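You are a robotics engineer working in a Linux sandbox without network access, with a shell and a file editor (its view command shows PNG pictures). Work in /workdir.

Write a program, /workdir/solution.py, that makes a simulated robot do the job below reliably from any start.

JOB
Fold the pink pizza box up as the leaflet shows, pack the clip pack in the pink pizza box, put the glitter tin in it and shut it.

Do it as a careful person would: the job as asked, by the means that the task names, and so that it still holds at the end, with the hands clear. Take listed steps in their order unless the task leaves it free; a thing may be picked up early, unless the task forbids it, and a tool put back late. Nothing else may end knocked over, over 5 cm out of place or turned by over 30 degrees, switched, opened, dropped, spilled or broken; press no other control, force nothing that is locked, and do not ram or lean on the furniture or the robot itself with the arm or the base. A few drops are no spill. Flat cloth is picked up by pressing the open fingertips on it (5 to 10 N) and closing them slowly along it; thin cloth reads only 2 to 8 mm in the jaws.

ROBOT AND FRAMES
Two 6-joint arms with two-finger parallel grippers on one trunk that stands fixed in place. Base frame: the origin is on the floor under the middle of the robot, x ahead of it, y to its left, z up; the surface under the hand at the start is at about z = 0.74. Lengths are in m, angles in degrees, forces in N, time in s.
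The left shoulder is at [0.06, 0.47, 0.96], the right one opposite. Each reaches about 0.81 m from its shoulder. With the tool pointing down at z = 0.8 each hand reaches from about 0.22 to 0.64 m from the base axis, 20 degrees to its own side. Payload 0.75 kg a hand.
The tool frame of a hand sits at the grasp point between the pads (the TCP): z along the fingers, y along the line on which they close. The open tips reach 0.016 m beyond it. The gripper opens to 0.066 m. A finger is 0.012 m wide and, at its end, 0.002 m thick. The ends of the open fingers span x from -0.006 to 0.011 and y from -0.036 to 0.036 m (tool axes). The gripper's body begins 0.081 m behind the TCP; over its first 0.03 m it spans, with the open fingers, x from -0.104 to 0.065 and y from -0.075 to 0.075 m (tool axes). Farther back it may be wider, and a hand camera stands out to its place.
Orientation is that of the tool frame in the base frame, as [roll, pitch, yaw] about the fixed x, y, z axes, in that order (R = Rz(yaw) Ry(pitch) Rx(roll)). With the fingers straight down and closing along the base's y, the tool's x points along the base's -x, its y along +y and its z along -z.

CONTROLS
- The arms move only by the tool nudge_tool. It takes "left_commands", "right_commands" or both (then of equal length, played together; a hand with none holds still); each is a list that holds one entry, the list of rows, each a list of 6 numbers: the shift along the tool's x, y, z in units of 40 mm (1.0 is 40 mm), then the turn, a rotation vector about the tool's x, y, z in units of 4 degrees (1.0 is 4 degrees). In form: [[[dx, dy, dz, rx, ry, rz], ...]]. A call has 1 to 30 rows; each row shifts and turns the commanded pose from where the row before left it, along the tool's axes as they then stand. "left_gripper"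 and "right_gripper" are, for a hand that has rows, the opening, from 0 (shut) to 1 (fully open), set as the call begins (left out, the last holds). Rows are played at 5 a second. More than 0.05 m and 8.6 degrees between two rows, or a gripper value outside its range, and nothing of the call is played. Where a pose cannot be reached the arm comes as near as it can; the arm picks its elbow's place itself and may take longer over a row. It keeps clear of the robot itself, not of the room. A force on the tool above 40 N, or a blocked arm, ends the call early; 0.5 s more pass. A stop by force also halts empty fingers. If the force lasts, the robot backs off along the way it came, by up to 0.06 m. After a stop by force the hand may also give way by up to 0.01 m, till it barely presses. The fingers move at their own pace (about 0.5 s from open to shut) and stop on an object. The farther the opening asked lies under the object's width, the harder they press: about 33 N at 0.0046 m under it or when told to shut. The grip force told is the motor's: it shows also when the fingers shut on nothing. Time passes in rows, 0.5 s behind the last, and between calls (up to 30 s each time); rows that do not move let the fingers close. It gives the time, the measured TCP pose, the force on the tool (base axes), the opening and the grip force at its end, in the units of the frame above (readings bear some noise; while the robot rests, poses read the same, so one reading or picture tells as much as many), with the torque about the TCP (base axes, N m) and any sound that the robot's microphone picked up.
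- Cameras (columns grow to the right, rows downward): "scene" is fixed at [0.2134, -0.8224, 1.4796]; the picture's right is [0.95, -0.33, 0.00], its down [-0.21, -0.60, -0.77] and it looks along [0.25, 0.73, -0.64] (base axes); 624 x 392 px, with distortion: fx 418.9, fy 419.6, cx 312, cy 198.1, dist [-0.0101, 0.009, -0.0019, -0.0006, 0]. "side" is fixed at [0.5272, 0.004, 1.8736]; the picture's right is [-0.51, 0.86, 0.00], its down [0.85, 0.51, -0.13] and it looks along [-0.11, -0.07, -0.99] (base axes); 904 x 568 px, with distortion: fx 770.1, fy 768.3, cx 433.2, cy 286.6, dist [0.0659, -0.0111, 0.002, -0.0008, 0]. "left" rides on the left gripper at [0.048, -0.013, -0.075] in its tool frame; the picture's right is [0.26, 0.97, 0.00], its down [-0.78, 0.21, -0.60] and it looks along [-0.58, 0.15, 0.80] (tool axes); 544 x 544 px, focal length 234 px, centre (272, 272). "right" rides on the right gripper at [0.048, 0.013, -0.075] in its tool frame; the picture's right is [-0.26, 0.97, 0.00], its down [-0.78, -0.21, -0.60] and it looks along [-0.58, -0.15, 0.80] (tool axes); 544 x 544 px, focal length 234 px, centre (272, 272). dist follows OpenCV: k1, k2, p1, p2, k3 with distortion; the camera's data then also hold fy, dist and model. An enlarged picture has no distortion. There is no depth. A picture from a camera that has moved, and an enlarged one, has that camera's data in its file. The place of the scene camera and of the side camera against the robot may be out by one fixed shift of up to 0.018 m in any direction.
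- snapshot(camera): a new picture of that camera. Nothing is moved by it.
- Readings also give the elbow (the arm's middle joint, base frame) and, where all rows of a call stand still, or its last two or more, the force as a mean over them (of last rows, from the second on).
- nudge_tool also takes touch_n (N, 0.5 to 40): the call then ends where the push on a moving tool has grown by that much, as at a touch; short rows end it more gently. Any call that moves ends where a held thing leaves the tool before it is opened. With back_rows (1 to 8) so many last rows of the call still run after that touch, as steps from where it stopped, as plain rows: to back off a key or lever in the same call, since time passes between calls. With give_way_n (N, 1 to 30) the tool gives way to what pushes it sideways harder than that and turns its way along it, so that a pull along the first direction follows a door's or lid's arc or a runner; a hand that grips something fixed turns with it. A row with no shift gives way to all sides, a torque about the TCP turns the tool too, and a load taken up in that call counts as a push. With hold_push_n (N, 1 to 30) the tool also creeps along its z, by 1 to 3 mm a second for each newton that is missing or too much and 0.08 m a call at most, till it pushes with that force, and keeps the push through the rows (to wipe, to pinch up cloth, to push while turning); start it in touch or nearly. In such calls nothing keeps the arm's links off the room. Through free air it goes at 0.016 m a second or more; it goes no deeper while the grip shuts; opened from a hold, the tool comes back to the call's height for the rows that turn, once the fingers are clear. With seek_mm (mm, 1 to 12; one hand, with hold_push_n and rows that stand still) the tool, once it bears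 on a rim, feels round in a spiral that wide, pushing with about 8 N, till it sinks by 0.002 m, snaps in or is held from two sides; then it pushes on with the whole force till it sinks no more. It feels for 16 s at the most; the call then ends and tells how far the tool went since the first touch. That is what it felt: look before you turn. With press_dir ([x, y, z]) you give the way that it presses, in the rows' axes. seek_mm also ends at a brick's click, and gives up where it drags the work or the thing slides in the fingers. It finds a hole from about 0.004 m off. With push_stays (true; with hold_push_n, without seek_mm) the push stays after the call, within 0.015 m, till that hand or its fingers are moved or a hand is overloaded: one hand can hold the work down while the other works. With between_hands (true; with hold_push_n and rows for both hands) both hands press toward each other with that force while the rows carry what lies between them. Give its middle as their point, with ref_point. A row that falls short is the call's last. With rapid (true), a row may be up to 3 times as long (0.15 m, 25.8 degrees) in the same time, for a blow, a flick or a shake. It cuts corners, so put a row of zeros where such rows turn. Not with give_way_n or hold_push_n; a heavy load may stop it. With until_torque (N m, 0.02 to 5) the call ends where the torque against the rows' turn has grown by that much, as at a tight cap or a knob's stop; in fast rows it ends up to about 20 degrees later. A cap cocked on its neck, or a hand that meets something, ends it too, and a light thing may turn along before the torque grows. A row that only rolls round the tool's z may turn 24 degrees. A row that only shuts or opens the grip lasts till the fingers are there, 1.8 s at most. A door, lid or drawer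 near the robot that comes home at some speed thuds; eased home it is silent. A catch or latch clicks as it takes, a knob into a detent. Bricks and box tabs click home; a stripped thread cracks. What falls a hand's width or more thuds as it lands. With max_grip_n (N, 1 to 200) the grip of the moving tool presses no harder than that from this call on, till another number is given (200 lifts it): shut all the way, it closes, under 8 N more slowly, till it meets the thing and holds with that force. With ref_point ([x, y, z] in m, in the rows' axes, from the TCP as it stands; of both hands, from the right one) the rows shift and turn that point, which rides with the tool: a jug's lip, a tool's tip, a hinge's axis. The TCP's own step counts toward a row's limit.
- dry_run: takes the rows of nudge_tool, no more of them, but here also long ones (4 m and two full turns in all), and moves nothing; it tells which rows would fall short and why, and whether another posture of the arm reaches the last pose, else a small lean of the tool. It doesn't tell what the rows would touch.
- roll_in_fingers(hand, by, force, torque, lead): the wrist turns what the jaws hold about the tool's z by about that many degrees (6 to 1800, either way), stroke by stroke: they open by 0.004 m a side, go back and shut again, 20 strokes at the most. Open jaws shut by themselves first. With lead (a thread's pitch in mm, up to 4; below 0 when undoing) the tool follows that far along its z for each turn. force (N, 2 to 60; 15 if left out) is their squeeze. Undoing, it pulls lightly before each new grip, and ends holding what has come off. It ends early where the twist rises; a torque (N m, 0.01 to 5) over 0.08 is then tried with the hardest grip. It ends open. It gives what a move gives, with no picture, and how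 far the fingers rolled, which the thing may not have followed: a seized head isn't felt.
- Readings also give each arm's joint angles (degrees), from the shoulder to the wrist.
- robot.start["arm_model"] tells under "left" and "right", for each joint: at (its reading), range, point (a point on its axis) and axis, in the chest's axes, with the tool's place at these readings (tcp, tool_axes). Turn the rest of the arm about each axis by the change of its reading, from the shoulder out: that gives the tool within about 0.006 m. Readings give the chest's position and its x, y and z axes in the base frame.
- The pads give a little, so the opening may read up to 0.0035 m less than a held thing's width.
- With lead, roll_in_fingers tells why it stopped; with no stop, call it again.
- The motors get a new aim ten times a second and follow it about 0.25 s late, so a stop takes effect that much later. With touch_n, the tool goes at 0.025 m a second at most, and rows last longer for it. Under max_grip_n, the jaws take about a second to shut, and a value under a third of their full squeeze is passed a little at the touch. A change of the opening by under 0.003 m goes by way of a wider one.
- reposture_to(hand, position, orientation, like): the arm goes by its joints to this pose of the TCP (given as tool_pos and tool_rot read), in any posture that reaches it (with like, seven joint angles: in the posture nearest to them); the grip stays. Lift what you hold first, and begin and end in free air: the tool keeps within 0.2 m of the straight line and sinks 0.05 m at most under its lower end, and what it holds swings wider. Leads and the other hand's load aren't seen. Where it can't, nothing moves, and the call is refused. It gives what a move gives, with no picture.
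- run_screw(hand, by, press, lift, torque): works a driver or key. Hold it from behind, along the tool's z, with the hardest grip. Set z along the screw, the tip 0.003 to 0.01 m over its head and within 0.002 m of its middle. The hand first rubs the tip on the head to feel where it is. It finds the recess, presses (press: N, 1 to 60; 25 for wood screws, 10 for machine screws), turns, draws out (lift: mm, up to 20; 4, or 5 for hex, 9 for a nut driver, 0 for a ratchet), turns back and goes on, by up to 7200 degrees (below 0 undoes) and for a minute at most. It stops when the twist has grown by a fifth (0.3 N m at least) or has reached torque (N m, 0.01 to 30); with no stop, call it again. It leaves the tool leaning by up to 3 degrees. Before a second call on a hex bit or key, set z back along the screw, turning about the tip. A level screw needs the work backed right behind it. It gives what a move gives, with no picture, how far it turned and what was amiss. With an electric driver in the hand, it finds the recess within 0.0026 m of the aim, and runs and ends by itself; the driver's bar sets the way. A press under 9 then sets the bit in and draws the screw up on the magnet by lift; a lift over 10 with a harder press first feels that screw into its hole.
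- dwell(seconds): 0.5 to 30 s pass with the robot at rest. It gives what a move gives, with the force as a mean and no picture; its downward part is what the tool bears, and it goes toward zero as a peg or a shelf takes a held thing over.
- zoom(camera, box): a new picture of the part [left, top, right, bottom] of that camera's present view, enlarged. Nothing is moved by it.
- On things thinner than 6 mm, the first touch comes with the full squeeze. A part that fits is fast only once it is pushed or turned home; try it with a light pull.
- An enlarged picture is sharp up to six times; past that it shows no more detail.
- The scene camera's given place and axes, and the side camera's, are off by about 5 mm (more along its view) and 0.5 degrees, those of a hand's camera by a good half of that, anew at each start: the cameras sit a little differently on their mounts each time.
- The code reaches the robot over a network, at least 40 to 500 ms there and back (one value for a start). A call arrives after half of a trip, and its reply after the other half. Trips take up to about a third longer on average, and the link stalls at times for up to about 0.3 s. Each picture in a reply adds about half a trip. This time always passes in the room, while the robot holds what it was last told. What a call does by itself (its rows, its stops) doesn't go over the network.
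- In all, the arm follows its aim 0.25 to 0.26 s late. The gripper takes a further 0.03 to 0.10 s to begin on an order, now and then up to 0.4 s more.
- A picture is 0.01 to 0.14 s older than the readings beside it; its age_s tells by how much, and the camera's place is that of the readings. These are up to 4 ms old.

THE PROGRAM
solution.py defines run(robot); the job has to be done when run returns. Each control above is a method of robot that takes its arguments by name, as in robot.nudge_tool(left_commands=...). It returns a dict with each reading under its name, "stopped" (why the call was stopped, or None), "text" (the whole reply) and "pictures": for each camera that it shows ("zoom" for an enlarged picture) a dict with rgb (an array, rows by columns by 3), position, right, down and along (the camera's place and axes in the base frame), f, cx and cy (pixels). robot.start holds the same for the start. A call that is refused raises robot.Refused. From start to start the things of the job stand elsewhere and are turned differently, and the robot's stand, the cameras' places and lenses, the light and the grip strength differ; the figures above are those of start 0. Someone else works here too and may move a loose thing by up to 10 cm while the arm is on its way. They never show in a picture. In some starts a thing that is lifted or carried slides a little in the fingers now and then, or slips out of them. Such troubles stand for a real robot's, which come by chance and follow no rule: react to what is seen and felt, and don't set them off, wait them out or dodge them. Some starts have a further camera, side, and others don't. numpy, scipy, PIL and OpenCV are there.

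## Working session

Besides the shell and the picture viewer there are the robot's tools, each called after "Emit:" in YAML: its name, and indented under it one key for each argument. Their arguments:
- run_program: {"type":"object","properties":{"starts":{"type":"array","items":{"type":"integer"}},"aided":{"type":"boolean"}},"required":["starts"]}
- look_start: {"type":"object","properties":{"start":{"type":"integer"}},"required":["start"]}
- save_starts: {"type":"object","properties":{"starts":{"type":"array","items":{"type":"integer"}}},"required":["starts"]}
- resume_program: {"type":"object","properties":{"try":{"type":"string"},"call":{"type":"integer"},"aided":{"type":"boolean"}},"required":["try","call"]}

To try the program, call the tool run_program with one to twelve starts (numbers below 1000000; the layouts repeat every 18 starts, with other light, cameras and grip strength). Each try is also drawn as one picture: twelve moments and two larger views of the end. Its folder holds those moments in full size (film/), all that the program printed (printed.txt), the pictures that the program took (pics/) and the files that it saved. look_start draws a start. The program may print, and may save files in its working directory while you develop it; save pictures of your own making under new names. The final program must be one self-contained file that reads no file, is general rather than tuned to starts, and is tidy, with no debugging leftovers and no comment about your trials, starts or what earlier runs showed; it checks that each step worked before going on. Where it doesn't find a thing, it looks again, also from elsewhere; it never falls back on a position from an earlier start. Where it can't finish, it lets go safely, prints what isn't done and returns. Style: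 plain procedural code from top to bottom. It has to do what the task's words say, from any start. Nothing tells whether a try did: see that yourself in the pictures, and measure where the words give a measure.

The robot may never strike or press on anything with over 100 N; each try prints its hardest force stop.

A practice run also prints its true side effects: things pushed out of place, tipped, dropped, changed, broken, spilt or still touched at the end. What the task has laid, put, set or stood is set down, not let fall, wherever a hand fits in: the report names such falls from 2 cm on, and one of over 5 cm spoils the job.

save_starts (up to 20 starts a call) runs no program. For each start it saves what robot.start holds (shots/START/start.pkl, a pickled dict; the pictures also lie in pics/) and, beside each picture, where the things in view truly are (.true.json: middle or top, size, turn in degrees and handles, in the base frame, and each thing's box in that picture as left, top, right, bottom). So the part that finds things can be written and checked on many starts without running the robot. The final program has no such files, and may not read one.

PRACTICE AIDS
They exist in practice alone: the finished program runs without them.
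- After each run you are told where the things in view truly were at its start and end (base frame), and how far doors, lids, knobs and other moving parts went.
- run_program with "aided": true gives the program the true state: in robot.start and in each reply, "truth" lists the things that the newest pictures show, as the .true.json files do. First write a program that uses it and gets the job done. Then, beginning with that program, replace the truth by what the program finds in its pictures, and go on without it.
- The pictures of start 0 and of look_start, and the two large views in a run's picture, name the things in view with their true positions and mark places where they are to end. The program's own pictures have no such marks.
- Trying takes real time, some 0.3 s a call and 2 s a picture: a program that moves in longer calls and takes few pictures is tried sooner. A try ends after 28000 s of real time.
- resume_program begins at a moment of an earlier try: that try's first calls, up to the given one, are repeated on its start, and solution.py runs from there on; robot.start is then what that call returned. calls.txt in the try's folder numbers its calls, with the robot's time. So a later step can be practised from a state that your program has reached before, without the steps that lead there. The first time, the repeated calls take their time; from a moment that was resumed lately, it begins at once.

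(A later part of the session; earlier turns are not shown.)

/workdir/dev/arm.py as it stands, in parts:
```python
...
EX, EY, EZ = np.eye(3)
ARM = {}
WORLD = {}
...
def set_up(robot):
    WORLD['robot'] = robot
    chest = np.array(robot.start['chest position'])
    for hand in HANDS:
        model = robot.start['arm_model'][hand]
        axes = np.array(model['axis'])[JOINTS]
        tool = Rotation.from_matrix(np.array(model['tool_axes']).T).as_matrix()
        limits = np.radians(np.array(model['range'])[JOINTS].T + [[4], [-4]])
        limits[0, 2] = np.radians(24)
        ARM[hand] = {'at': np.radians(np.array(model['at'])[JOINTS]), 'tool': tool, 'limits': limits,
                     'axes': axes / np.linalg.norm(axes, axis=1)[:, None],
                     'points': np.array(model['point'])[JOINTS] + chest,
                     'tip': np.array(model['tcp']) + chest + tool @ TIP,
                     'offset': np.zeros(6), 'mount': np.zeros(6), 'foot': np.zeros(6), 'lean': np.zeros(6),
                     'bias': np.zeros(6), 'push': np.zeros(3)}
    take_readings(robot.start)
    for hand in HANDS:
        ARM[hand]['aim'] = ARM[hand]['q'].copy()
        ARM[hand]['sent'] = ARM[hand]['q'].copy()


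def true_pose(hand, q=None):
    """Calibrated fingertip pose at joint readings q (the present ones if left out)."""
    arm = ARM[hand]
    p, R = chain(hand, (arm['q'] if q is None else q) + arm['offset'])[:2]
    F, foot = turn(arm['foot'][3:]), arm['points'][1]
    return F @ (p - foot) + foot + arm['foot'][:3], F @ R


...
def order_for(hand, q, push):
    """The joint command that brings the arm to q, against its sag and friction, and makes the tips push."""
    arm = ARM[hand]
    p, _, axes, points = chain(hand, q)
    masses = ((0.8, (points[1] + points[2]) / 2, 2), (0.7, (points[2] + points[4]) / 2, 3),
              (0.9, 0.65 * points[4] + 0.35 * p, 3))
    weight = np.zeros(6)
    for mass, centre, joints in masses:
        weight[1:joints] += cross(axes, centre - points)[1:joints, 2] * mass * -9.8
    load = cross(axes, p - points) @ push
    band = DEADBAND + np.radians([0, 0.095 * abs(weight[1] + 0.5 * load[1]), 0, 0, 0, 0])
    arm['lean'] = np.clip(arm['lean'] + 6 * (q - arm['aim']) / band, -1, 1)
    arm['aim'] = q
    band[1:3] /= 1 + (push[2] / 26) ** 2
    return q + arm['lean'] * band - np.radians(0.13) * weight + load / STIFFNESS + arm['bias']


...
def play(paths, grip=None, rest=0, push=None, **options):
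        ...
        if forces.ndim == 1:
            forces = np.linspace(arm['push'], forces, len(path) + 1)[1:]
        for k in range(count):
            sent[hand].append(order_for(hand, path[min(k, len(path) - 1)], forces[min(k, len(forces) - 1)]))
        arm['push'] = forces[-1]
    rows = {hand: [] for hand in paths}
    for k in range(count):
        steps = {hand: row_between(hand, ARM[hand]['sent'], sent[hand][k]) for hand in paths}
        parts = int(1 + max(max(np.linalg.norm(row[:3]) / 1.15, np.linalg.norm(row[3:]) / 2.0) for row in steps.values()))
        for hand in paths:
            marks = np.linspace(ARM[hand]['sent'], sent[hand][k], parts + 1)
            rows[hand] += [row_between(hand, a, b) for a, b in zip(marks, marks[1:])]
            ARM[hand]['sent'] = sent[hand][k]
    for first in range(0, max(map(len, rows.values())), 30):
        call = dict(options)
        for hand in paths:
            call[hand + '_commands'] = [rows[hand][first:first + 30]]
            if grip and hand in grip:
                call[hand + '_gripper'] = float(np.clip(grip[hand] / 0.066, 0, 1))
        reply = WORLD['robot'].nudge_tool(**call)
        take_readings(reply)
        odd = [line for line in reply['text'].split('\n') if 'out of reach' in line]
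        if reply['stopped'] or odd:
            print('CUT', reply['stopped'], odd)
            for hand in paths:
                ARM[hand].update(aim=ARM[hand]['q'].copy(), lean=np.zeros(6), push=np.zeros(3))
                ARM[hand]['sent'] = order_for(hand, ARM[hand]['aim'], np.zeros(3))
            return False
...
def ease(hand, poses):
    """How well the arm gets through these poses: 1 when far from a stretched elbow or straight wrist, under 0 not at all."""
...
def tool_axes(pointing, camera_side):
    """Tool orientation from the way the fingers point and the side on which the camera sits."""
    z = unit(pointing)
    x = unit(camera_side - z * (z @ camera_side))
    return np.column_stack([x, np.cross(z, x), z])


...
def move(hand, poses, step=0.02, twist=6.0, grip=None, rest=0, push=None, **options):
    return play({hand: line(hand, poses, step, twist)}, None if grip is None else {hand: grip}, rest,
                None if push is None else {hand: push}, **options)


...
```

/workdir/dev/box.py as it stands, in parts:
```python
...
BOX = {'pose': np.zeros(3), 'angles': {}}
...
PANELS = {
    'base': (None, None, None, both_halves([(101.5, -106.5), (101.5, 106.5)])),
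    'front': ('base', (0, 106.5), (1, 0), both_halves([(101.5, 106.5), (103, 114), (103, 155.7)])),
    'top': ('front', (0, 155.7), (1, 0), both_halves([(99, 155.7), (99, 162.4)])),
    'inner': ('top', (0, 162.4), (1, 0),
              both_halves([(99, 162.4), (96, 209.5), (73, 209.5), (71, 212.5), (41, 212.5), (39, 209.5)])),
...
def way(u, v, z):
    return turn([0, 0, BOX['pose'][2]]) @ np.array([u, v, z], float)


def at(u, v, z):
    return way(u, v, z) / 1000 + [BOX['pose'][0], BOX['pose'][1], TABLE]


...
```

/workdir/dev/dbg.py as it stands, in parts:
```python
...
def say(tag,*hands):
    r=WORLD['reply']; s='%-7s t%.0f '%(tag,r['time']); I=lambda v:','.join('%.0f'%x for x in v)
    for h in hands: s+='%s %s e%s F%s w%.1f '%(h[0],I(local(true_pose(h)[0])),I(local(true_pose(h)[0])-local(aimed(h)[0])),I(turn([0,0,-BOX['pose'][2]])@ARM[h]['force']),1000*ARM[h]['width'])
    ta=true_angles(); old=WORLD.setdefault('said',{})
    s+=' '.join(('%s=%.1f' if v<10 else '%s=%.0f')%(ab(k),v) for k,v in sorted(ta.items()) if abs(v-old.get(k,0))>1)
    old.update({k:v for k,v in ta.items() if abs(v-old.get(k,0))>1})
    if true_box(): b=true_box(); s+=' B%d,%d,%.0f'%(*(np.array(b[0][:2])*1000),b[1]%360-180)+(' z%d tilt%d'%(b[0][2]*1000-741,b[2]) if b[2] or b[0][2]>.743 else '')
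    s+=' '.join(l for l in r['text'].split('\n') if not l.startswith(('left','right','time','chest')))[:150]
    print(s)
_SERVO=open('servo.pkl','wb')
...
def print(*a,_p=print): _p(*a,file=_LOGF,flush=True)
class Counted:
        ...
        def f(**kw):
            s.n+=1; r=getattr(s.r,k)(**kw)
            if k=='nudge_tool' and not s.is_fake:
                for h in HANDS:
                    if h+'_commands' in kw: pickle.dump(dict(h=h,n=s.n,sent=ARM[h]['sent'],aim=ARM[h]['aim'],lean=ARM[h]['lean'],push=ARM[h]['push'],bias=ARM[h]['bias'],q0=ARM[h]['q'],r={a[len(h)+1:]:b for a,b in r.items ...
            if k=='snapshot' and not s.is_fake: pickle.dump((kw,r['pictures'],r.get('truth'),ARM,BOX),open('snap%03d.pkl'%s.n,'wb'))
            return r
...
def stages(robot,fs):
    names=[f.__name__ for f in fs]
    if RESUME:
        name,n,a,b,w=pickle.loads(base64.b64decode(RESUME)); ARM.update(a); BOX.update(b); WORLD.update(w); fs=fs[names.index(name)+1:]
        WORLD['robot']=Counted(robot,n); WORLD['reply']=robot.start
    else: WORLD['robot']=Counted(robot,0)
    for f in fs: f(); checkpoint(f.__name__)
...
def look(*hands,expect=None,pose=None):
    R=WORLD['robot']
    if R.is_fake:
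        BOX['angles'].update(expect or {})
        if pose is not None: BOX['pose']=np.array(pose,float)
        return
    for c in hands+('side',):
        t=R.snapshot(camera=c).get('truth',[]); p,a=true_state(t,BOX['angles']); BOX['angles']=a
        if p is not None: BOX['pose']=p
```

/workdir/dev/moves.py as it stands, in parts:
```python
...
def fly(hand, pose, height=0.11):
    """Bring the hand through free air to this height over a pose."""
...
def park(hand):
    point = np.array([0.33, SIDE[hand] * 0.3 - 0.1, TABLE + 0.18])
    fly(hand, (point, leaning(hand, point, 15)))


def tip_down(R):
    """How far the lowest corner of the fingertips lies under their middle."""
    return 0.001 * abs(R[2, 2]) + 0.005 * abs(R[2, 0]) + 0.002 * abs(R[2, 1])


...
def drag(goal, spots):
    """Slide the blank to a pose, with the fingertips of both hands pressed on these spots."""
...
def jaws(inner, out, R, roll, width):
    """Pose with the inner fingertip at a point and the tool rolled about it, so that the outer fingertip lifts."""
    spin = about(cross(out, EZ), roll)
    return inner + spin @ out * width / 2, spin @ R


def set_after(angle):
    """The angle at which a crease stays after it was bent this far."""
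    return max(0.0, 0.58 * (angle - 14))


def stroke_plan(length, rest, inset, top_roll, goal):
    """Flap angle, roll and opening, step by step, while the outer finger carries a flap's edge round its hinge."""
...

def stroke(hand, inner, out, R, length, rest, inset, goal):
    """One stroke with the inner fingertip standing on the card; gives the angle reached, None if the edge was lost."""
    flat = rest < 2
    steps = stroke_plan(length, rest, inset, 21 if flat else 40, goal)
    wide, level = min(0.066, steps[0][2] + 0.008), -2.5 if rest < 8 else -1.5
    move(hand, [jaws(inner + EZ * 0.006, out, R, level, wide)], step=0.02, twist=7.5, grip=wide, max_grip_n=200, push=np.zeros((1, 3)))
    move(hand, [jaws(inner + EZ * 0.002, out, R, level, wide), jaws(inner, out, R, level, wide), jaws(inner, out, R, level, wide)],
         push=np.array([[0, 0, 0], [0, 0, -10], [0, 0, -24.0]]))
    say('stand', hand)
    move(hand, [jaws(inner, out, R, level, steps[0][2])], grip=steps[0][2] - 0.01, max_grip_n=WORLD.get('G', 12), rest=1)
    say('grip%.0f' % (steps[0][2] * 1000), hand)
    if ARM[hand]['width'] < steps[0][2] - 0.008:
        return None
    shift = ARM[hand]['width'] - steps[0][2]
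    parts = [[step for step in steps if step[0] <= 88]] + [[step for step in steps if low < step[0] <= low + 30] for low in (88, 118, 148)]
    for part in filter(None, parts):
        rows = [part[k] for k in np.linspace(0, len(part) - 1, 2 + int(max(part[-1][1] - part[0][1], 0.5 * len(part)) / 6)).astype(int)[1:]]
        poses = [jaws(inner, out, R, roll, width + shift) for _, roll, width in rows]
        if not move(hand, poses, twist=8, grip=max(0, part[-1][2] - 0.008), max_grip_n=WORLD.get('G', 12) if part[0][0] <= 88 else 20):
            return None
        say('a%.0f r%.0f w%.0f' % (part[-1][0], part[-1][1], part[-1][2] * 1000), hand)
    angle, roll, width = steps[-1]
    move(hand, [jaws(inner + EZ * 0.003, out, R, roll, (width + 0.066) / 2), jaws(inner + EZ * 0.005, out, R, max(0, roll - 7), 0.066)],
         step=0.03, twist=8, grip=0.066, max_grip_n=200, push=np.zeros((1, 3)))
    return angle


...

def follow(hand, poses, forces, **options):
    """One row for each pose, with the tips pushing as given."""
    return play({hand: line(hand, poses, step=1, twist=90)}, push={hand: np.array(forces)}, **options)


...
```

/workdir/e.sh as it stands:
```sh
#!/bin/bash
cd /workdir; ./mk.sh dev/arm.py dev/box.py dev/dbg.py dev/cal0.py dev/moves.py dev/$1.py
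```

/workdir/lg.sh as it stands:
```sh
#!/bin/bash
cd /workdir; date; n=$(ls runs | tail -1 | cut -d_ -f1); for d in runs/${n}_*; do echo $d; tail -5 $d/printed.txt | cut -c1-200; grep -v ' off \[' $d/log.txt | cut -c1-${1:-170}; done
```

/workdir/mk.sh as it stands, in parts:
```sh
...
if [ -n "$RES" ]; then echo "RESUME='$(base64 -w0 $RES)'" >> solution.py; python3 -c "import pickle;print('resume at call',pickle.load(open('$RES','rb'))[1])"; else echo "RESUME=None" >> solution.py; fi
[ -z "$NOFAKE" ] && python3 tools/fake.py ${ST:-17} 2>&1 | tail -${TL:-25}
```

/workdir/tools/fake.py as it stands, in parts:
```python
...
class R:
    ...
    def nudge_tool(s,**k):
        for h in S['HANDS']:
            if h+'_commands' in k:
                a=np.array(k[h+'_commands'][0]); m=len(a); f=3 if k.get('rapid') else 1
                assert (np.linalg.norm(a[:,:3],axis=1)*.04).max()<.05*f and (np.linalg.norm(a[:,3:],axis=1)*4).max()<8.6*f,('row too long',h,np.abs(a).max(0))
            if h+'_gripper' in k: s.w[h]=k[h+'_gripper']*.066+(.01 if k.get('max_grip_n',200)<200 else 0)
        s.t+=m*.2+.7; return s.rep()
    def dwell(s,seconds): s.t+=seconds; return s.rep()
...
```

Emit:
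resume_program:
  try: "018_start17"
  call: 26
  aided: true

```text
start 17: the program ran to its end; ended at 137 s after 77 calls; force stops 4, the hardest at 53 N; side effects: none; picture: runs/021_start17/film.png
truly, at the start (base frame, m): pink pizza box middle [0.391, -0.077, 0.741], turned 179.0 degrees; clip pack middle [0.44, 0.299, 0.754], turned -63.0 degrees; pink pizza box inside top [0.391, -0.079, 0.743], turned 179.0 degrees; glitter tin middle [0.325, 0.251, 0.754], turned -77.0 degrees; pink pizza box right side middle [0.265, -0.076, 0.741], turned to 0.0 degrees (shut 90.0, open 0.0); pink pizza box front wall middle [0.392, 0.054, 0.741], turned to -0.0 degrees (shut 90.0, open 0.0); pink pizza box right front ear middle [0.266, 0.056, 0.741], turned to -0.0 degrees (shut 90.0, open 0.0); pink pizza box back wall middle [0.39, -0.208, 0.741], turned to -0.0 degrees (shut 90.0, open 0.0); pink pizza box wall top middle [0.392, 0.082, 0.741], turned to -0.0 degrees (shut 90.0, open 0.0); pink pizza box right back ear middle [0.264, -0.207, 0.741], turned to 0.0 degrees (shut 90.0, open 0.0); pink pizza box left side middle [0.517, -0.078, 0.741], turned to 0.0 degrees (shut 90.0, open 0.0); pink pizza box inner wall middle [0.392, 0.109, 0.741], turned to 0.0 degrees (shut 90.0, open 0.0); goods tray middle [0.39, 0.278, 0.745], turned -67.0 degrees; pink pizza box left front ear middle [0.518, 0.054, 0.741], turned to -0.0 degrees (shut 90.0, open 0.0); pink pizza box left back ear middle [0.516, -0.209, 0.741], turned to 0.0 degrees (shut 90.0, open 0.0); pink pizza box lid middle [0.389, -0.334, 0.741], turned to 0.0 degrees (shut 90.0, open 0.0)
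truly, at the end (base frame, m): pink pizza box middle [0.331, -0.112, 0.742], turned 178.0 degrees; clip pack middle [0.44, 0.299, 0.754], turned -63.0 degrees; pink pizza box inside top [0.331, -0.114, 0.743], turned 178.0 degrees; glitter tin middle [0.325, 0.251, 0.754], turned -77.0 degrees; pink pizza box lid flap middle [0.318, -0.488, 0.752], turned to 31.1 degrees (shut 90.0, open 0.0); pink pizza box lid middle [0.322, -0.37, 0.741], turned to 0.0 degrees (shut 90.0, open 0.0); pink pizza box left lid wing middle [0.438, -0.377, 0.742], turned to 2.9 degrees (shut 90.0, open 0.0); pink pizza box right lid wing middle [0.206, -0.369, 0.742], turned to 1.2 degrees (shut 90.0, open 0.0); goods tray middle [0.39, 0.278, 0.745], turned -67.0 degrees; pink pizza box inner wall middle [0.338, 0.074, 0.742], turned to 0.0 degrees (shut 90.0, open 0.0); pink pizza box wall top middle [0.337, 0.047, 0.741], turned to 0.0 degrees (shut 90.0, open 0.0); pink pizza box back wall middle [0.327, -0.244, 0.741], turned to -0.0 degrees (shut 90.0, open 0.0); pink pizza box front wall middle [0.336, 0.019, 0.742], turned to -0.0 degrees (shut 90.0, open 0.0); pink pizza box left back ear middle [0.451, -0.248, 0.75], turned to 0.1 degrees (shut 90.0, open 0.0); pink pizza box right back ear middle [0.201, -0.239, 0.742], turned to 0.1 degrees (shut 90.0, open 0.0); pink pizza box right front ear middle [0.21, 0.024, 0.742], turned to 0.2 degrees (shut 90.0, open 0.0)
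truly, parts that move: pink pizza box right side turns from 90 (shut) to 0 (open) degrees: 0 at the start, 0 to 0.1 on the way, 0.1 at the end; pink pizza box front wall turns from 90 (shut) to 0 (open) degrees: -0 at the start, -0 to 0.3 on the way, -0 at the end; pink pizza box right front ear turns from 90 (shut) to 0 (open) degrees: -0 at the start, -0 to 0.2 on the way, 0.2 at the end; pink pizza box back wall turns from 90 (shut) to 0 (open) degrees: -0 at the start, -0.4 to 0.2 on the way, -0 at the end; pink pizza box wall top turns from 90 (shut) to 0 (open) degrees: -0 at the start, -0 to -0 on the way, 0 at the end; pink pizza box right back ear turns from 90 (shut) to 0 (open) degrees: 0 at the start, 0 to 0.1 on the way, 0.1 at the end; pink pizza box left side turns from 90 (shut) to 0 (open) degrees: 0 at the start, 0 to 46.7 on the way, 20.4 at the end; pink pizza box inner wall turns from 90 (shut) to 0 (open) degrees: 0 at the start, 0 to 0 on the way, 0 at the end
```

```bash
cd /workdir; ./lg.sh 130
```

```text
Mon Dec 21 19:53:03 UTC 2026
runs/021_start17
drag    t48  B356,-123,0
CP place 38
far [ 1.  -5.   1.  -5.   0.9 -5.   1.  -5.   0.1 -5.   1.  -5.  -5.  -5. ]
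stand   t54 r 127,-50,1 e-1,-0,-1 F-5,-3,36 w61.4  B356,-123,0
grip54  t56 r 124,-51,2 e1,-1,-1 F5,3,18 w54.5  B357,-122,0
a23 r21 w54 t57 r 120,-51,12 e-2,-1,-2 F2,3,20 w47.5 far=3.4 B357,-123,0
out 5   t58 r 128,-50,16 e-0,-0,-1 F-3,-1,1 w66.0  B352,-125,1
stand   t61 r 127,-51,2 e1,-1,-1 F-4,-2,28 w65.1  B352,-125,1
grip57  t62 r 122,-51,2 e-0,-1,-1 F4,2,19 w52.2  B354,-124,0
a51 r40 w54 t65 r 114,-51,20 e2,-1,-0 F6,3,20 w47.5 far=47 B351,-124,0
out 22  t66 r 122,-52,26 e1,-2,-1 F1,0,-1 w65.9 far=20 B348,-125,0
stand   t70 r 122,-51,2 e-0,-1,-1 F0,-1,29 w65.9  B348,-125,0
grip57  t71 r 114,-51,2 e-5,-1,-1 F-2,-1,22 w48.8  B348,-125,0
out 0   t71 r 114,-51,2 e-5,-1,-1 F-2,-1,22 w48.8  B348,-125,0
set     t73  B346,-126,0
CP far_side 55
far wing [ 0.3 -5.   1.  -5.  -5.  -5.   1.  -5.  -5.   0.9  1.  -5.  -5.   1. ]
stand   t78 r 119,-270,2 e-1,-0,-1 F-5,-1,33 w54.0  B346,-126,0
grip46  t79 r 116,-270,3 e0,-0,-1 F4,0,19 w47.0  B347,-126,0
a23 r21 w46 t80 r 110,-270,10 e-4,-0,-2 F-1,1,21 w37.5  B347,-126,0
out 5   t81 r 123,-271,17 e-1,-1,-1 F-2,-0,1 w66.0  B344,-125,-1
stand   t84 r 113,-269,3 e-0,1,-1 F-5,-1,28 w65.8  B344,-125,-1
grip57  t85 r 110,-269,2 e-0,1,-1 F5,1,18 w52.4 fw=1.1 B345,-125,0
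a59 r40 w51 t87 r 98,-269,17 e-1,1,-2 F2,1,25 w40.4  B345,-125,0
out 26  t88 r 109,-270,26 e-0,-0,-1 F-0,-0,-2 w65.8  B344,-126,-1
stand   t92 r 110,-270,2 e0,0,-1 F2,1,32 w65.7  B344,-126,-1
grip57  t92 r 105,-270,3 e-0,0,-1 F3,0,19 w55.9  B344,-126,-1
a87 r39 w43 t95 r 90,-269,14 e-3,1,-4 F0,0,25 w32.3 fw=2.6 B345,-126,-1
a117 r39 w24 t96 r 84,-270,9 e-2,0,-3 F3,2,22 w12.7  B345,-127,0
a147 r39 w11 t97 r 80,-270,5 e-1,0,-3 F3,1,21 w1.4  B346,-127,0
out 77  t98 r 104,-270,26 e-1,0,-1 F0,-0,-3 w65.9  B341,-127,-1
stand   t102 r 84,-270,4 e0,0,0 F-7,-2,35 w59.7 fw=0.0 B341,-127,-1
grip53  t103 r 85,-270,4 e6,-0,-0 F8,0,15 w47.4  B339,-126,-1
a87 r1 w46 t104 r 77,-270,4 e3,-0,-1 F8,1,14 w38.5 fw=1.7 B333,-125,-2
a117 r27 w39 t105 r 69,-270,11 e0,0,-2 F7,1,14 w28.0  B333,-125,-2
a147 r27 w27 t107 r 65,-270,9 e2,0,-1 F7,2,19 w20.0  B333,-125,-2
a175 r27 w7 t108 r 57,-271,4 e3,-1,-1 F8,1,17 w0.3  B334,-126,-2
CUT stopped in row 2 (right hand): the force on the tool passed its limit at 40 N (the readings are from after the stop); the comm
out 94  t109 r 62,-270,9 e0,0,0 F1,0,0 w13.1 fw=2.8 nw=1.2 B329,-126,-2stops so far: 1, the hardest at 40 N stopped in row 2 (righ
set     t111  B329,-126,-2stops so far: 1, the hardest at 40 N
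CP far_wing 84
flap [ 1.  -5.   1.  -9.   0.6 -5.   1.  -9.  -9.  -9.   1.  -9.   0.8 -9. ]
stand   t117 r -2,-382,2 e-2,-1,-1 F-2,-2,29 w54.6  B329,-126,-2stops so far: 1, the hardest at 40 N
grip46  t118 r -2,-378,2 e-2,-1,-1 F-2,-3,32 w45.1  B330,-128,-2stops so far: 1, the hardest at 40 N
a24 r21 w46 t120 r -2,-376,11 e-2,-1,-1 F-3,-1,29 w43.8 flap=26 B330,-128,-2stops so far: 1, the hardest at 40 N
CUT stopped in row 2 (right hand): the force on the tool passed its limit at 53 N (the readings are from after the stop); the comm
out 6   t121 r -2,-384,15 e0,0,0 F-2,-0,1 w49.9 flap=7.0 B330,-128,-2stops so far: 2, the hardest at 53 N stopped in row 2 (right 
stand   t123 r 0,-376,2 e0,-0,-1 F-4,0,33 w65.1  B330,-124,-2stops so far: 2, the hardest at 53 N
CUT stopped in row 2 (right hand): the force on the tool passed its limit at 44 N (the readings are from after the stop); the comm
grip57  t124 r -0,-376,2 e0,0,0 F-0,1,5 w62.9  B330,-125,-2stops so far: 3, the hardest at 53 N stopped in row 2 (right hand): the
a60 r40 w51 t127 r 1,-365,21 e1,0,-1 F-2,-1,1 w42.6  B331,-128,-2stops so far: 3, the hardest at 53 N
out 26  t128 r -1,-371,25 e-1,-0,-2 F2,1,-2 w65.7  B330,-126,-2stops so far: 3, the hardest at 53 N
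stand   t131 r -1,-372,2 e-1,-0,-1 F-1,-1,26 w65.7  B330,-126,-2stops so far: 3, the hardest at 53 N
grip57  t132 r -1,-369,2 e-1,-2,-1 F-0,-1,32 w59.7  B330,-126,-2stops so far: 3, the hardest at 53 N
a87 r39 w43 t134 r -0,-358,20 e-0,-2,1 F-3,-2,37 w49.7 flap=68 B330,-126,-2stops so far: 3, the hardest at 53 N
CUT stopped in row 3 (right hand): the force on the tool passed its limit at 42 N (the readings are from after the stop); the comm
out 0   t136 r -0,-363,18 e0,0,0 F1,0,7 w34.6 flap=51 B331,-114,-2stops so far: 4, the hardest at 53 N stopped in row 3 (right han
set     t137 flap=31 B331,-112,-2stops so far: 4, the hardest at 53 N
CP flap 103
```

```bash
cd /workdir; python3 - <<'E'
s=open('dev/arm.py').read()
s=s.replace("band[1:3] /= 1 + (push[2] / 26) ** 2","band[1:5] /= 1 + (push[2] / 15) ** 2")
s=s.replace("""            if grip and hand in grip:
                call[hand + '_gripper'] = float(np.clip(grip[hand] / 0.066, 0, 1))
""","""            if grip and hand in grip and abs(np.clip(grip[hand], 0, 0.066) - ARM[hand]['grip']) > 0.0032:
                ARM[hand]['grip'] = float(np.clip(grip[hand], 0, 0.066))
                call[hand + '_gripper'] = ARM[hand]['grip'] / 0.066
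""").replace("'bias': np.zeros(6), 'push': np.zeros(3)}","'bias': np.zeros(6), 'push': np.zeros(3), 'grip': 0.066}")
open('dev/arm.py','w').write(s)
s=open('dev/dbg.py').read()
s=s.replace("ARM.update(a);","ARM.update({h:{'grip':a[h]['width'],**a[h]} for h in a});")
s=s.replace("    s+=' '.join(l for l in r['text'].split('\\n') if not l.startswith(('left','right','time','chest')))[:150]","    s+=' '+' '.join(l for l in r['text'].split('\\n') if not l.startswith(('left','right','time','chest','stop')))[:150]")
s=s.replace("    for c in hands+('side',):\n","    for c in hands:\n")
open('dev/dbg.py','w').write(s)
s=open('dev/moves.py').read()
a=s.index('def stroke(hand'); b=s.index('def follow(')
s=s[:a]+'''def stroke(hand, hinge, out, R, length, rest, goal):
    """One stroke, with the inner fingertip standing on the card while the outer one carries the flap's edge."""
    flat = rest < 2
    inset = 0.005 if flat else min(0.058 - length * np.cos(np.radians(rest)), length + 0.002)
    inner = hinge - out * inset + EZ * (0.003 + tip_down(R))
    steps = stroke_plan(length, rest, inset, 23 if flat else 40, goal)
    wide, level = min(0.066, steps[0][2] + 0.009), -2.5 if rest < 8 else -1.5
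    move(hand, [jaws(inner + EZ * 0.012, out, R, level, wide)], step=0.02, twist=7.5, grip=wide, max_grip_n=200)
    poses = [jaws(inner + EZ * height, out, R, level, wide) for height in (0.005, 0.001, 0, 0)]
    if not move(hand, poses, push=np.outer([0, 0, -10, -WORLD['P']], EZ)):
        return 0
    if not move(hand, [jaws(inner, out, R, level, steps[0][2])], grip=steps[0][2] - 0.016, max_grip_n=WORLD['G'], rest=1):
        return 0
    say('grip%.0f' % (steps[0][2] * 1000), hand)
    shift, angle, roll = ARM[hand]['width'] - steps[0][2], rest, 0
    for low, high in ((-1, 88), (88, 118), (118, 148), (148, 178)):
        part = [step for step in steps if low < step[0] <= high]
        if not part or shift < -0.009:
            break
        rows = np.linspace(0, len(part) - 1, 2 + int(max(part[-1][1] - part[0][1], 0.5 * len(part)) / 7)).astype(int)[1:]
        poses = [jaws(inner, out, R, part[k][1], part[k][2] + shift) for k in rows]
        angle, roll, width = part[-1]
        if not move(hand, poses, twist=8, grip=min(ARM[hand]['grip'], width - 0.006), max_grip_n=WORLD['G'] if low < 0 else 18):
            break
        say('a%.0f r%.0f w%.0f' % (angle, roll, width * 1000), hand)
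        if ARM[hand]['width'] > width + shift + 0.004:
            break
    width = ARM[hand]['width'] + 0.005
    move(hand, [jaws(inner, out, R, roll, width), jaws(inner + EZ * 0.004, out, R, roll, width)], step=0.03, twist=8, grip=width,
         max_grip_n=200, push=np.zeros((1, 3)))
    say('off', hand)
    move(hand, [jaws(inner + EZ * 0.012, out, R, roll, 0.066), jaws(inner + EZ * 0.05, out, R, 0, 0.066)],
         step=0.03, twist=8, grip=0.066)
    return angle


def crease(hand, name, spot, goal):
    """Bend a flat-lying flap up, stroke by stroke, until it stays at the goal angle."""
    point, axis, outline = PANELS[name][1:]
    outward = np.array([-axis[1], axis[0]])
    length = max((np.array(outline) - point) @ outward) / 1000
    place = np.array(point) + spot * np.abs(axis)
    out, along = way(*outward, 0), way(*axis, 0)
    tools = [(tilt, side) for tilt in (0, 0.15, -0.15, 0.3, -0.3, 0.45, -0.45) for side in (1, -1)]
    scores = [ease(hand, [jaws(at(*place, 3) - out * 0.01, out, tool_axes(along * tilt - EZ, along * side), roll, 0.055)
                          for roll in range(-2, 44, 5)]) - abs(tilt) for tilt, side in tools]
    tilt, side = tools[int(np.argmax(scores))]
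    print(name, tilt, side, np.round(max(scores), 2))
    fly(hand, (at(*place, 0), tool_axes(along * tilt - EZ, along * side)), 0.06)
    expected = 0
    for _ in range(7):
        look(hand, expect={name: expected}); say('SEEN', hand)
        if BOX['angles'][name] > goal:
            return
        out, along = way(*outward, 0), way(*axis, 0)
        R = tool_axes(along * tilt - EZ, along * side)
        expected = set_after(stroke(hand, at(*place, 0), out, R, length, max(0, BOX['angles'][name]), min(176, goal / 0.58 + 24)))


'''+s[b:]
open('dev/moves.py','w').write(s)
E
cat > dev/e8.py <<'E'
def place(): pass
def far_side():
    WORLD.update(G=10,P=21)
    crease('right','far',-50,70)
def far_wing(): crease('right','far wing',-270,88)
def flap(): crease('right','flap',0,88)
def run(robot): stages(robot,[begin,place,far_side,far_wing,flap])
E
RES=runs/021_start17/cp_place.pkl ./e.sh e8; cut -c1-20 /tmp/fake/log.txt | grep -v -e ^off -e ^grip -e ^SEEN | tr '\n' '|'
```

```text
resume at call 38
fake ok t=183 calls=131
far 0 1 1.0|a25 r23 w54 t7 r 119|a52 r39 w55 t15 r 11|a72 r40 w51 t24 r 10|a88 r38 w45 t34 r 10|a88 r26 w43 t43 r 96|a88 r26 w43 t51 r 96|a88 r26 w43 t59 r 96|CP far_side 81|far wing 0.15 1 0.85|a25 r22 w46 t70 r 11|a61 r40 w51 t78 r 98|a87 r37 w43 t88 r 91|a88 r21 w42 t96 r 86|a88 r21 w42 t104 r 8|a88 r21 w42 t112 r 8|a88 r21 w42 t120 r 8|CP far_wing 125|flap 0 1 1.0|a25 r22 w46 t131 r 0|a61 r40 w51 t140 r 0|a87 r37 w43 t149 r 0|a88 r21 w42 t157 r 0|a88 r21 w42 t165 r 0|a88 r21 w42 t172 r 0|a88 r21 w42 t180 r 0|CP flap 169|
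```

```bash
cd /workdir; python3 - <<'E'
s=open('tools/fake.py').read()
s=s.replace("        s.t+=m*.2+.7;","""        f=sys._getframe()
        while f and f.f_code.co_name!='stroke': f=f.f_back
        if f and k.get('max_grip_n',200)<200: s.w[f.f_locals['hand']]=f.f_locals.get('width',f.f_locals['steps'][0][2])
        s.t+=m*.2+.7;""")
open('tools/fake.py','w').write(s)
E
RES=runs/021_start17/cp_place.pkl ./e.sh e8; cut -c1-12 /tmp/fake/log.txt | grep -v -e ^off -e ^grip -e ^SEEN | tr '\n' '|'
```

```text
resume at call 38
fake ok t=127 calls=89
far 0 1 1.0|a25 r23 w54 |a52 r39 w55 |a72 r40 w51 |a88 r38 w45 |a118 r38 w22|a141 r38 w11|CP far_side |far wing 0.1|a25 r22 w46 |a61 r40 w51 |a87 r37 w43 |a117 r37 w24|a147 r37 w12|a87 r1 w46 t|a117 r27 w39|a147 r27 w27|a176 r27 w5 |CP far_wing |flap 0 1 1.0|a25 r22 w46 |a61 r40 w51 |a87 r37 w43 |a117 r37 w24|a147 r37 w12|a87 r1 w46 t|a117 r27 w39|a147 r27 w27|a176 r27 w5 |CP flap 127|
```

Emit:
resume_program:
  try: "021_start17"
  call: 38
  aided: true

```text
start 17: the program ran to its end; ended at 239 s after 152 calls; force stops 3, the hardest at 46 N; side effects: none; picture: runs/022_start17/film.png
truly, at the start (base frame, m): pink pizza box middle [0.391, -0.077, 0.741], turned 179.0 degrees; clip pack middle [0.44, 0.299, 0.754], turned -63.0 degrees; pink pizza box inside top [0.391, -0.079, 0.743], turned 179.0 degrees; glitter tin middle [0.325, 0.251, 0.754], turned -77.0 degrees; pink pizza box right side middle [0.265, -0.076, 0.741], turned to 0.0 degrees (shut 90.0, open 0.0); pink pizza box front wall middle [0.392, 0.054, 0.741], turned to -0.0 degrees (shut 90.0, open 0.0); pink pizza box right front ear middle [0.266, 0.056, 0.741], turned to -0.0 degrees (shut 90.0, open 0.0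); pink pizza box back wall middle [0.39, -0.208, 0.741], turned to -0.0 degrees (shut 90.0, open 0.0); pink pizza box wall top middle [0.392, 0.082, 0.741], turned to -0.0 degrees (shut 90.0, open 0.0); pink pizza box right back ear middle [0.264, -0.207, 0.741], turned to 0.0 degrees (shut 90.0, open 0.0); pink pizza box left side middle [0.517, -0.078, 0.741], turned to 0.0 degrees (shut 90.0, open 0.0); pink pizza box inner wall middle [0.392, 0.109, 0.741], turned to 0.0 degrees (shut 90.0, open 0.0); goods tray middle [0.39, 0.278, 0.745], turned -67.0 degrees; pink pizza box left front ear middle [0.518, 0.054, 0.741], turned to -0.0 degrees (shut 90.0, open 0.0); pink pizza box left back ear middle [0.516, -0.209, 0.741], turned to 0.0 degrees (shut 90.0, open 0.0); pink pizza box lid middle [0.389, -0.334, 0.741], turned to 0.0 degrees (shut 90.0, open 0.0)
truly, at the end (base frame, m): pink pizza box middle [0.275, -0.108, 0.742], turned 175.0 degrees; clip pack middle [0.44, 0.299, 0.754], turned -63.0 degrees; pink pizza box inside top [0.275, -0.109, 0.743], turned 175.0 degrees; glitter tin middle [0.325, 0.251, 0.754], turned -77.0 degrees; pink pizza box lid flap middle [0.244, -0.481, 0.754], turned to 37.3 degrees (shut 90.0, open 0.0); pink pizza box lid middle [0.254, -0.364, 0.741], turned to 0.0 degrees (shut 90.0, open 0.0); pink pizza box right lid wing middle [0.137, -0.357, 0.742], turned to 0.2 degrees (shut 90.0, open 0.0); pink pizza box left lid wing middle [0.369, -0.377, 0.742], turned to 0.2 degrees (shut 90.0, open 0.0); goods tray middle [0.39, 0.278, 0.745], turned -67.0 degrees; pink pizza box inner wall middle [0.291, 0.078, 0.741], turned to 0.0 degrees (shut 90.0, open 0.0); pink pizza box wall top middle [0.289, 0.051, 0.742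], turned to -0.0 degrees (shut 90.0, open 0.0); pink pizza box back wall middle [0.264, -0.238, 0.742], turned to -0.0 degrees (shut 90.0, open 0.0); pink pizza box left front ear middle [0.396, 0.015, 0.765], turned to -1.1 degrees (shut 90.0, open 0.0); pink pizza box front wall middle [0.286, 0.023, 0.742], turned to -0.0 degrees (shut 90.0, open 0.0); pink pizza box left back ear middle [0.374, -0.247, 0.764], turned to -1.2 degrees (shut 90.0, open 0.0); pink pizza box right back ear middle [0.139, -0.227, 0.742], turned to 0.1 degrees (shut 90.0, open 0.0)
truly, parts that move: pink pizza box right side turns from 90 (shut) to 0 (open) degrees: 0 at the start, 0 to 0.3 on the way, 0.3 at the end; pink pizza box front wall turns from 90 (shut) to 0 (open) degrees: -0 at the start, -0 to 0.5 on the way, -0 at the end; pink pizza box right front ear turns from 90 (shut) to 0 (open) degrees: -0 at the start, -0 to 0.1 on the way, 0.1 at the end; pink pizza box back wall turns from 90 (shut) to 0 (open) degrees: -0 at the start, -0.1 to 0.3 on the way, -0 at the end; pink pizza box wall top turns from 90 (shut) to 0 (open) degrees: -0 at the start, -0 to -0 on the way, -0 at the end; pink pizza box right back ear turns from 90 (shut) to 0 (open) degrees: 0 at the start, 0 to 0.1 on the way, 0.1 at the end; pink pizza box left side turns from 90 (shut) to 0 (open) degrees: 0 at the start, 0 to 135.3 on the way, 71.4 at the end; pink pizza box inner wall turns from 90 (shut) to 0 (open) degrees: 0 at the start, 0 to 0 on the way, 0 at the end
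```

```bash
cd /workdir; ./lg.sh 110
```

```text
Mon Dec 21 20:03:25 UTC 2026
runs/022_start17
far 0 1 1.0
SEEN    t52 r 96,-55,54 e-4,-3,-6 F-2,-2,-0 w0.1  B357,-123,1 
grip54  t56 r 126,-52,2 e2,-2,-1 F4,2,19 w53.5  B358,-123,1 
a25 r23 w54 t58 r 118,-52,11 e-3,-2,-3 F-1,1,22 w39.9 far=3.4 B359,-123,1 
off     t58 r 117,-51,14 e-1,-1,-3 F2,2,-2 w45.1  B358,-123,1 
SEEN    t60 r 133,-51,52 e1,-1,-2 F-4,-2,0 w66.1  B354,-123,1 
grip58  t64 r 123,-50,2 e1,-0,-1 F5,3,16 w57.5  B355,-124,1 
a49 r39 w55 t66 r 114,-50,20 e0,-0,-1 F7,4,15 w50.7 far=50 B353,-124,1 
off     t68 r 114,-52,24 e-0,-2,-2 F2,2,-2 w55.5 far=22 B347,-126,1 
SEEN    t70 r 134,-50,53 e0,-2,-1 F-3,-1,0 w65.7  B346,-126,1 
grip58  t74 r 117,-51,2 e-2,-1,-1 F2,1,19 w57.4  B346,-126,1 
a72 r40 w51 t77 r 109,-51,18 e0,-1,-2 F6,3,17 w44.0 far=71 B344,-127,1 
off     t78 r 107,-52,22 e-1,-2,-2 F2,2,-3 w48.8 far=61 B340,-128,1 
SEEN    t81 r 131,-49,53 e-0,-1,-1 F-4,-3,1 w65.8 far=36 B337,-128,1 
grip58  t84 r 110,-52,2 e-3,-2,-1 F-0,-0,20 w56.4 far=38 B337,-128,1 
a87 r34 w45 t86 r 97,-51,14 e-4,-1,-2 F-4,-1,24 w38.3 far=94 B337,-128,1 
a117 r34 w21 t88 r 93,-52,9 e2,-2,-1 F2,2,20 w15.7 far=111 B332,-129,1 
a139 r34 w12 t89 r 91,-52,6 e4,-2,-1 F5,2,20 w7.7 far=119 B331,-129,1 
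off     t90 r 90,-52,10 e2,-2,-1 F3,1,0 w13.7 far=104 B323,-129,1 
SEEN    t92 r 142,-53,53 e-0,-2,-1 F-2,-2,0 w66.0 far=60 B310,-129,2 
grip58  t96 r 93,-51,2 e-4,-1,-1 F-1,-1,21 w53.5 far=62 B310,-129,2 
a88 r10 w43 t97 r 85,-51,7 e-2,-1,-1 F1,0,22 w39.0 far=91 B310,-129,2 
a118 r28 w29 t99 r 81,-52,9 e2,-2,-0 F4,3,19 w25.2 far=121 B308,-130,2 
a145 r28 w22 t100 r 80,-53,8 e5,-3,0 F7,3,19 w16.9 far=118 B301,-130,1 
off     t101 r 79,-53,12 e1,-3,-1 F0,1,-0 w22.3 far=85 B279,-131,2 
SEEN    t103 r 139,-52,53 e0,-1,-1 F-3,-1,1 w66.1 far=65 B273,-130,2 
grip58  t107 r 89,-52,2 e-5,-2,-1 F-1,-1,20 w54.2 far=68 B273,-130,2 
a88 r6 w44 t108 r 82,-52,5 e-2,-2,-1 F1,0,19 w41.5 far=95 B273,-130,2 
a118 r27 w33 t110 r 78,-52,10 e1,-2,-0 F1,-0,18 w28.7 far=129 B273,-130,2 
a145 r27 w24 t111 r 78,-53,9 e4,-3,0 F5,3,16 w20.0 far=135 fbe=-1.1 ffe=-1.1 B268,-131,2 
off     t112 r 76,-54,12 e1,-4,-1 F1,0,-2 w25.2 far=86 B240,-133,3 
SEEN    t114 r 132,-50,53 e-0,-2,-1 F-2,-1,1 w65.7 far=72 B238,-133,2 
CP far_side 88
far wing 0.15 1 0.83
SEEN    t117 r 93,-270,54 e-3,0,-6 F2,0,-1 w65.7  B238,-133,2 
grip46  t121 r 115,-271,3 e0,-1,-1 F3,-0,14 w47.4  B238,-133,2 
a25 r22 w46 t123 r 108,-270,10 e-6,-0,-3 F-3,-1,16 w32.7  B239,-133,2 
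off     t124 r 108,-270,15 e-2,-0,-1 F2,0,-2 w37.8  B239,-133,2 
SEEN    t126 r 126,-270,54 e-0,-0,-0 F-1,0,0 w65.8  B238,-132,2 
grip46  t130 r 116,-270,3 e0,-0,-1 F4,1,15 w48.2  B239,-133,2 
a25 r22 w46 t131 r 108,-270,10 e-6,0,-4 F-4,1,12 w30.3  B240,-133,2 
off     t132 r 107,-270,15 e-1,-0,-1 F2,0,-1 w35.3  B239,-133,2 
SEEN    t134 r 127,-269,55 e0,0,0 F-3,-1,0 w65.9  B238,-133,1 
grip46  t138 r 116,-270,3 e0,0,-1 F2,-0,14 w46.9  B238,-133,2 
a25 r22 w46 t140 r 108,-270,10 e-6,0,-3 F-3,-0,15 w32.5  B239,-133,2 
off     t141 r 108,-270,15 e-1,-0,-1 F2,0,-3 w37.7  B239,-133,2 
SEEN    t143 r 123,-270,55 e0,0,0 F-2,0,0 w65.8  B239,-133,2 
grip46  t146 r 116,-269,3 e1,1,-1 F2,1,16 w43.8  B239,-133,2 
a25 r22 w46 t148 r 109,-269,10 e-3,1,-3 F-1,1,16 w31.7  B239,-134,2 
off     t149 r 108,-270,14 e-1,0,-1 F2,0,-3 w36.4  B239,-134,1 
SEEN    t151 r 129,-269,54 e0,0,-1 F-1,-1,1 w65.6  B238,-133,1 
grip46  t155 r 116,-270,2 e1,0,-1 F2,-0,17 w46.8  B238,-133,1 
a25 r22 w46 t156 r 108,-270,10 e-5,0,-3 F-4,1,14 w32.6  B239,-134,1 
off     t157 r 109,-270,15 e-0,-0,-1 F2,0,-1 w37.7  B239,-134,1 
SEEN    t159 r 126,-269,54 e1,1,-1 F-2,-1,0 w65.7  B238,-134,1 
grip46  t163 r 116,-270,3 e1,-0,-1 F3,0,17 w47.2  B239,-134,1 
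a25 r22 w46 t165 r 108,-270,10 e-5,0,-4 F-1,-0,12 w31.9  B239,-134,1 
off     t166 r 108,-270,15 e-1,-0,-1 F2,2,-3 w36.5  B239,-134,1 
SEEN    t167 r 126,-270,54 e1,-0,-0 F-2,-1,1 w65.7  B238,-133,1 
grip46  t171 r 116,-271,3 e1,-1,-1 F2,0,19 w46.7  B238,-134,1 
a25 r22 w46 t173 r 108,-270,10 e-6,0,-4 F-1,1,14 w31.1  B239,-134,1 
off     t174 r 109,-270,14 e0,-0,-1 F2,0,-2 w36.3  B239,-134,1 
CP far_wing 139
flap 0 1 0.92
SEEN    t179 r -1,-359,58 e-2,0,-2 F2,-1,-2 w65.9  B238,-133,1 
grip46  t183 r 0,-377,2 e0,0,-1 F2,1,16 w45.6  B238,-134,1 
a25 r22 w46 t185 r 0,-372,10 e0,3,-3 F1,1,1 w31.5  B238,-136,1 
off     t186 r 0,-371,15 e0,0,-0 F1,-1,-3 w36.6  B238,-135,1 
SEEN    t187 r 1,-386,53 e-0,-1,-1 F-0,0,-3 w66.1  B238,-135,1 
grip46  t191 r -2,-377,2 e-2,-0,-1 F-1,-3,20 w46.0  B238,-135,1 
a25 r22 w46 t193 r -2,-373,10 e-2,3,-2 F-1,1,15 w37.2 flap=2.7 B238,-136,0 
off     t194 r -0,-374,15 e-0,-0,-1 F-1,0,-2 w41.9  B238,-137,0 
SEEN    t195 r -1,-386,53 e-0,-1,-1 F1,1,-3 w65.9  B238,-136,1 
grip58  t199 r -1,-375,2 e-1,-3,-1 F-0,-6,14 w57.5  B239,-138,1 
a57 r39 w52 t201 r -1,-361,17 e-1,1,-3 F1,-2,6 w41.1 flap=21 B242,-137,0 
off     t202 r -0,-361,22 e-0,-0,-1 F1,0,-2 w45.9  B242,-136,0 
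SEEN    t204 r 2,-378,54 e1,-1,0 F-0,0,-2 w66.1  B242,-135,0 
grip58  t208 r -2,-368,2 e-2,0,-1 F1,-2,13 w55.6  B242,-136,0 
a80 r39 w46 t210 r -2,-359,18 e-2,-2,-0 F-2,-5,25 w45.5 flap=77 B242,-136,0 
off     t211 r 0,-360,24 e0,-0,-0 F0,1,-2 w51.0 flap=72 B244,-134,0 z3 tilt3 
SEEN    t213 r -1,-387,54 e0,-1,-0 F-1,1,-2 w65.6 flap=37 B252,-123,-1 
grip58  t217 r -3,-362,2 e-3,1,-1 F-1,2,17 w55.1  B252,-123,-1 
a87 r26 w43 t219 r -2,-358,14 e-2,-6,1 F-5,-10,32 w50.6 flap=70 B252,-123,-1 
CUT stopped in row 2 (right hand): the force on the tool passed its limit at 46 N (the readings are from after
off     t220 r -2,-358,15 e0,0,0 F-2,2,5 w50.7 flap=68 B252,-123,-1 
SEEN    t222 r -2,-373,53 e-1,-1,-1 F0,1,-3 w66.0 flap=37 B259,-118,-3 
grip58  t225 r -2,-363,2 e-2,0,-1 F1,2,24 w54.9  B259,-118,-3 
a87 r26 w43 t228 r -2,-358,14 e-2,-6,1 F-1,-11,35 w49.4 flap=70 B259,-118,-3 
CUT stopped in row 1 (right hand): the force on the tool passed its limit at 41 N (the readings are from after
off     t228 r -2,-358,15 e0,0,0 F-1,2,2 w50.2  B260,-118,-3 
SEEN    t230 r -0,-375,52 e-1,-1,-2 F0,0,-2 w65.9 flap=37 B267,-112,-4 
grip58  t235 r -2,-361,2 e-2,2,-1 F-0,5,22 w51.5 flap=44 B267,-112,-4 
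CUT stopped in row 5 (right hand): the force on the tool passed its limit at 44 N (the readings are from after
off     t238 r -1,-360,19 e-1,4,-4 F-0,-0,-2 w65.7 flap=37 B275,-108,-5 
CP flap 190
```

```bash
cd /workdir
python3 - <<'E'
s=open('dev/arm.py').read()
s=s.replace("band[1:5] /= 1 + (push[2] / 15) ** 2","band[1:3] /= 1 + (push[2] / 16) ** 4")
open('dev/arm.py','w').write(s)
E
cat > dev/e9.py <<'E'
def place():
    goal = np.array([.42, -0.18, 0.0])
    drag(goal, {'left': (-30, 120), 'right': (0, -200)})
    look('left', 'right', pose=goal); say('drag'); park('left')
def first(name,spot,depth,G,P,top=34,inset=.005,per=8.4,tilt=0,hand='right'):
    point, axis, outline = PANELS[name][1:]
    outward = np.array([-axis[1], axis[0]]); length = max((np.array(outline) - point) @ outward) / 1000
    place = np.array(point) + spot * np.abs(axis); out, along = way(*outward, 0), way(*axis, 0)
    sc=[ease(hand, [jaws(at(*place, 3), out, tool_axes(along*tilt - EZ, along * side), roll, 0.055) for roll in range(-2, top, 5)]) for side in (1,-1)]
    R=tool_axes(along*tilt-EZ,along*(1,-1)[int(np.argmax(sc))])
    fly(hand, (at(*place, 0), R), 0.06); look(hand)
    out, along = way(*outward, 0), way(*axis, 0); R=tool_axes(along*tilt-EZ,along*(1,-1)[int(np.argmax(sc))])
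    inner = at(*place,0) - out * inset + EZ * (0.003 + tip_down(R)); w=length+inset; wide=min(.066,w+.008); level=-np.degrees(depth/1000/w)
    move(hand, [jaws(inner + EZ * 0.012, out, R, level, wide)], step=0.02, twist=7.5, grip=wide, max_grip_n=200)
    move(hand, [jaws(inner + EZ * height, out, R, level, wide) for height in (0.005, 0.001, 0, 0)], push=np.outer([0, 0, -10, -P], EZ))
    move(hand, [jaws(inner, out, R, level, w)], grip=w - 0.016, max_grip_n=G, rest=1)
    rr=np.degrees(np.arcsin(true_pose(hand)[1][2,1]*np.sign(R[:,1]@out)))
    say('%s d%.1f G%d P%d lv%.1f/%.1f e%.1f grip%.0f'%(name,depth,G,P,level,rr,max(sc),w*1000),hand)
    w=ARM[hand]['width']; n=int(np.ceil((top-level)/per))
    move(hand,[jaws(inner,out,R,r,w) for r in np.linspace(level,top,n+1)[1:]],twist=9)
    say('   roll',hand)
    width = ARM[hand]['width'] + 0.005
    move(hand, [jaws(inner, out, R, top, width), jaws(inner + EZ * 0.004, out, R, top, width)], step=0.03, twist=8, grip=width, max_grip_n=200, push=np.zeros((1, 3)))
    move(hand, [jaws(inner + EZ * 0.012, out, R, top, 0.066), jaws(inner + EZ * 0.06, out, R, 0, 0.066)], step=0.03, twist=8, grip=0.066)
    look(hand); print('   set %.1f'%BOX['angles'].get(name,0))
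def t1():
    first('far',-60,3.2,12,29); first('far wing',-270,3.2,12,29,top=26); first('flap',0,3.2,12,29)
    first('near wing',-270,3.8,12,29); first('near',-60,3.8,12,29); first('inner',-30,3.2,12,29,inset=.003)
def run(robot): stages(robot,[begin,place,t1])
E
sed -i 's/np.linalg.norm(row\[3:\]) \/ 2.0)/np.linalg.norm(row[3:]) \/ 2.14)/' dev/arm.py
RES=runs/018_start17/cp_begin.pkl ./e.sh e9; cut -c1-50 /tmp/fake/log.txt | grep grip
```

```text
resume at call 26
           ~~~~~~~~^^^
  File "solution.py", line 705, in run
    def run(robot): stages(robot,[begin,place,t1])
                    ~~~~~~^^^^^^^^^^^^^^^^^^^^^^^^
  File "solution.py", line 405, in stages
    for f in fs: f(); checkpoint(f.__name__)
                 ~^^
  File "solution.py", line 704, in t1
    first('near wing',-270,3.8,12,29); first('near',-60,3.8,12,29); first('inner',-30,3.2,12,29,inset=.003)
                                                                    ~~~~~^^^^^^^^^^^^^^^^^^^^^^^^^^^^^^^^^^
  File "solution.py", line 691, in first
    move(hand, [jaws(inner + EZ * height, out, R, level, wide) for height in (0.005, 0.001, 0, 0)], push=np.outer([0, 0, -10, -P], EZ))
    ~~~~^^^^^^^^^^^^^^^^^^^^^^^^^^^^^^^^^^^^^^^^^^^^^^^^^^^^^^^^^^^^^^^^^^^^^^^^^^^^^^^^^^^^^^^^^^^^^^^^^^^^^^^^^^^^^^^^^^^^^^^^^^^^^^^
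  File "solution.py", line 267, in move
    return play({hand: line(hand, poses, step, twist)}, None if grip is None else {hand: grip}, rest,
                       ~~~~^^^^^^^^^^^^^^^^^^^^^^^^^^
  File "solution.py", line 205, in line
    raise GiveUp('the %s hand cannot reach %s' % (hand, np.round(p2, 3)))
GiveUp: the right hand cannot reach [0.4 0.  0.7]
  first:690>t1 right leaflet -30
  first:691>t1 right leaflet -37
  first:692>t1 right leaflet -28
  first:696>t1 right leaflet -18
  first:700>t1 right leaflet -2
  fly:503>first>t1 right leaflet -5
far d3.2 G12 P29 lv-3.4/-3.4 e1.0 grip54 t20 r 124
far wing d3.2 G12 P29 lv-3.9/-3.9 e1.0 grip46 t30 
flap d3.2 G12 P29 lv-3.9/-3.9 e1.0 grip46 t40 r -0
near wing d3.8 G12 P29 lv-4.7/-4.7 e1.0 grip46 t50
near d3.8 G12 P29 lv-4.0/-4.0 e1.0 grip54 t61 r -1
```

```bash
cd /workdir; sed -i "s/; first('inner',-30,3.2,12,29,inset=.003)//" dev/e9.py; RES=runs/018_start17/cp_begin.pkl ./e.sh e9 | head -2
```

```text
resume at call 26
fake ok t=65 calls=44
```

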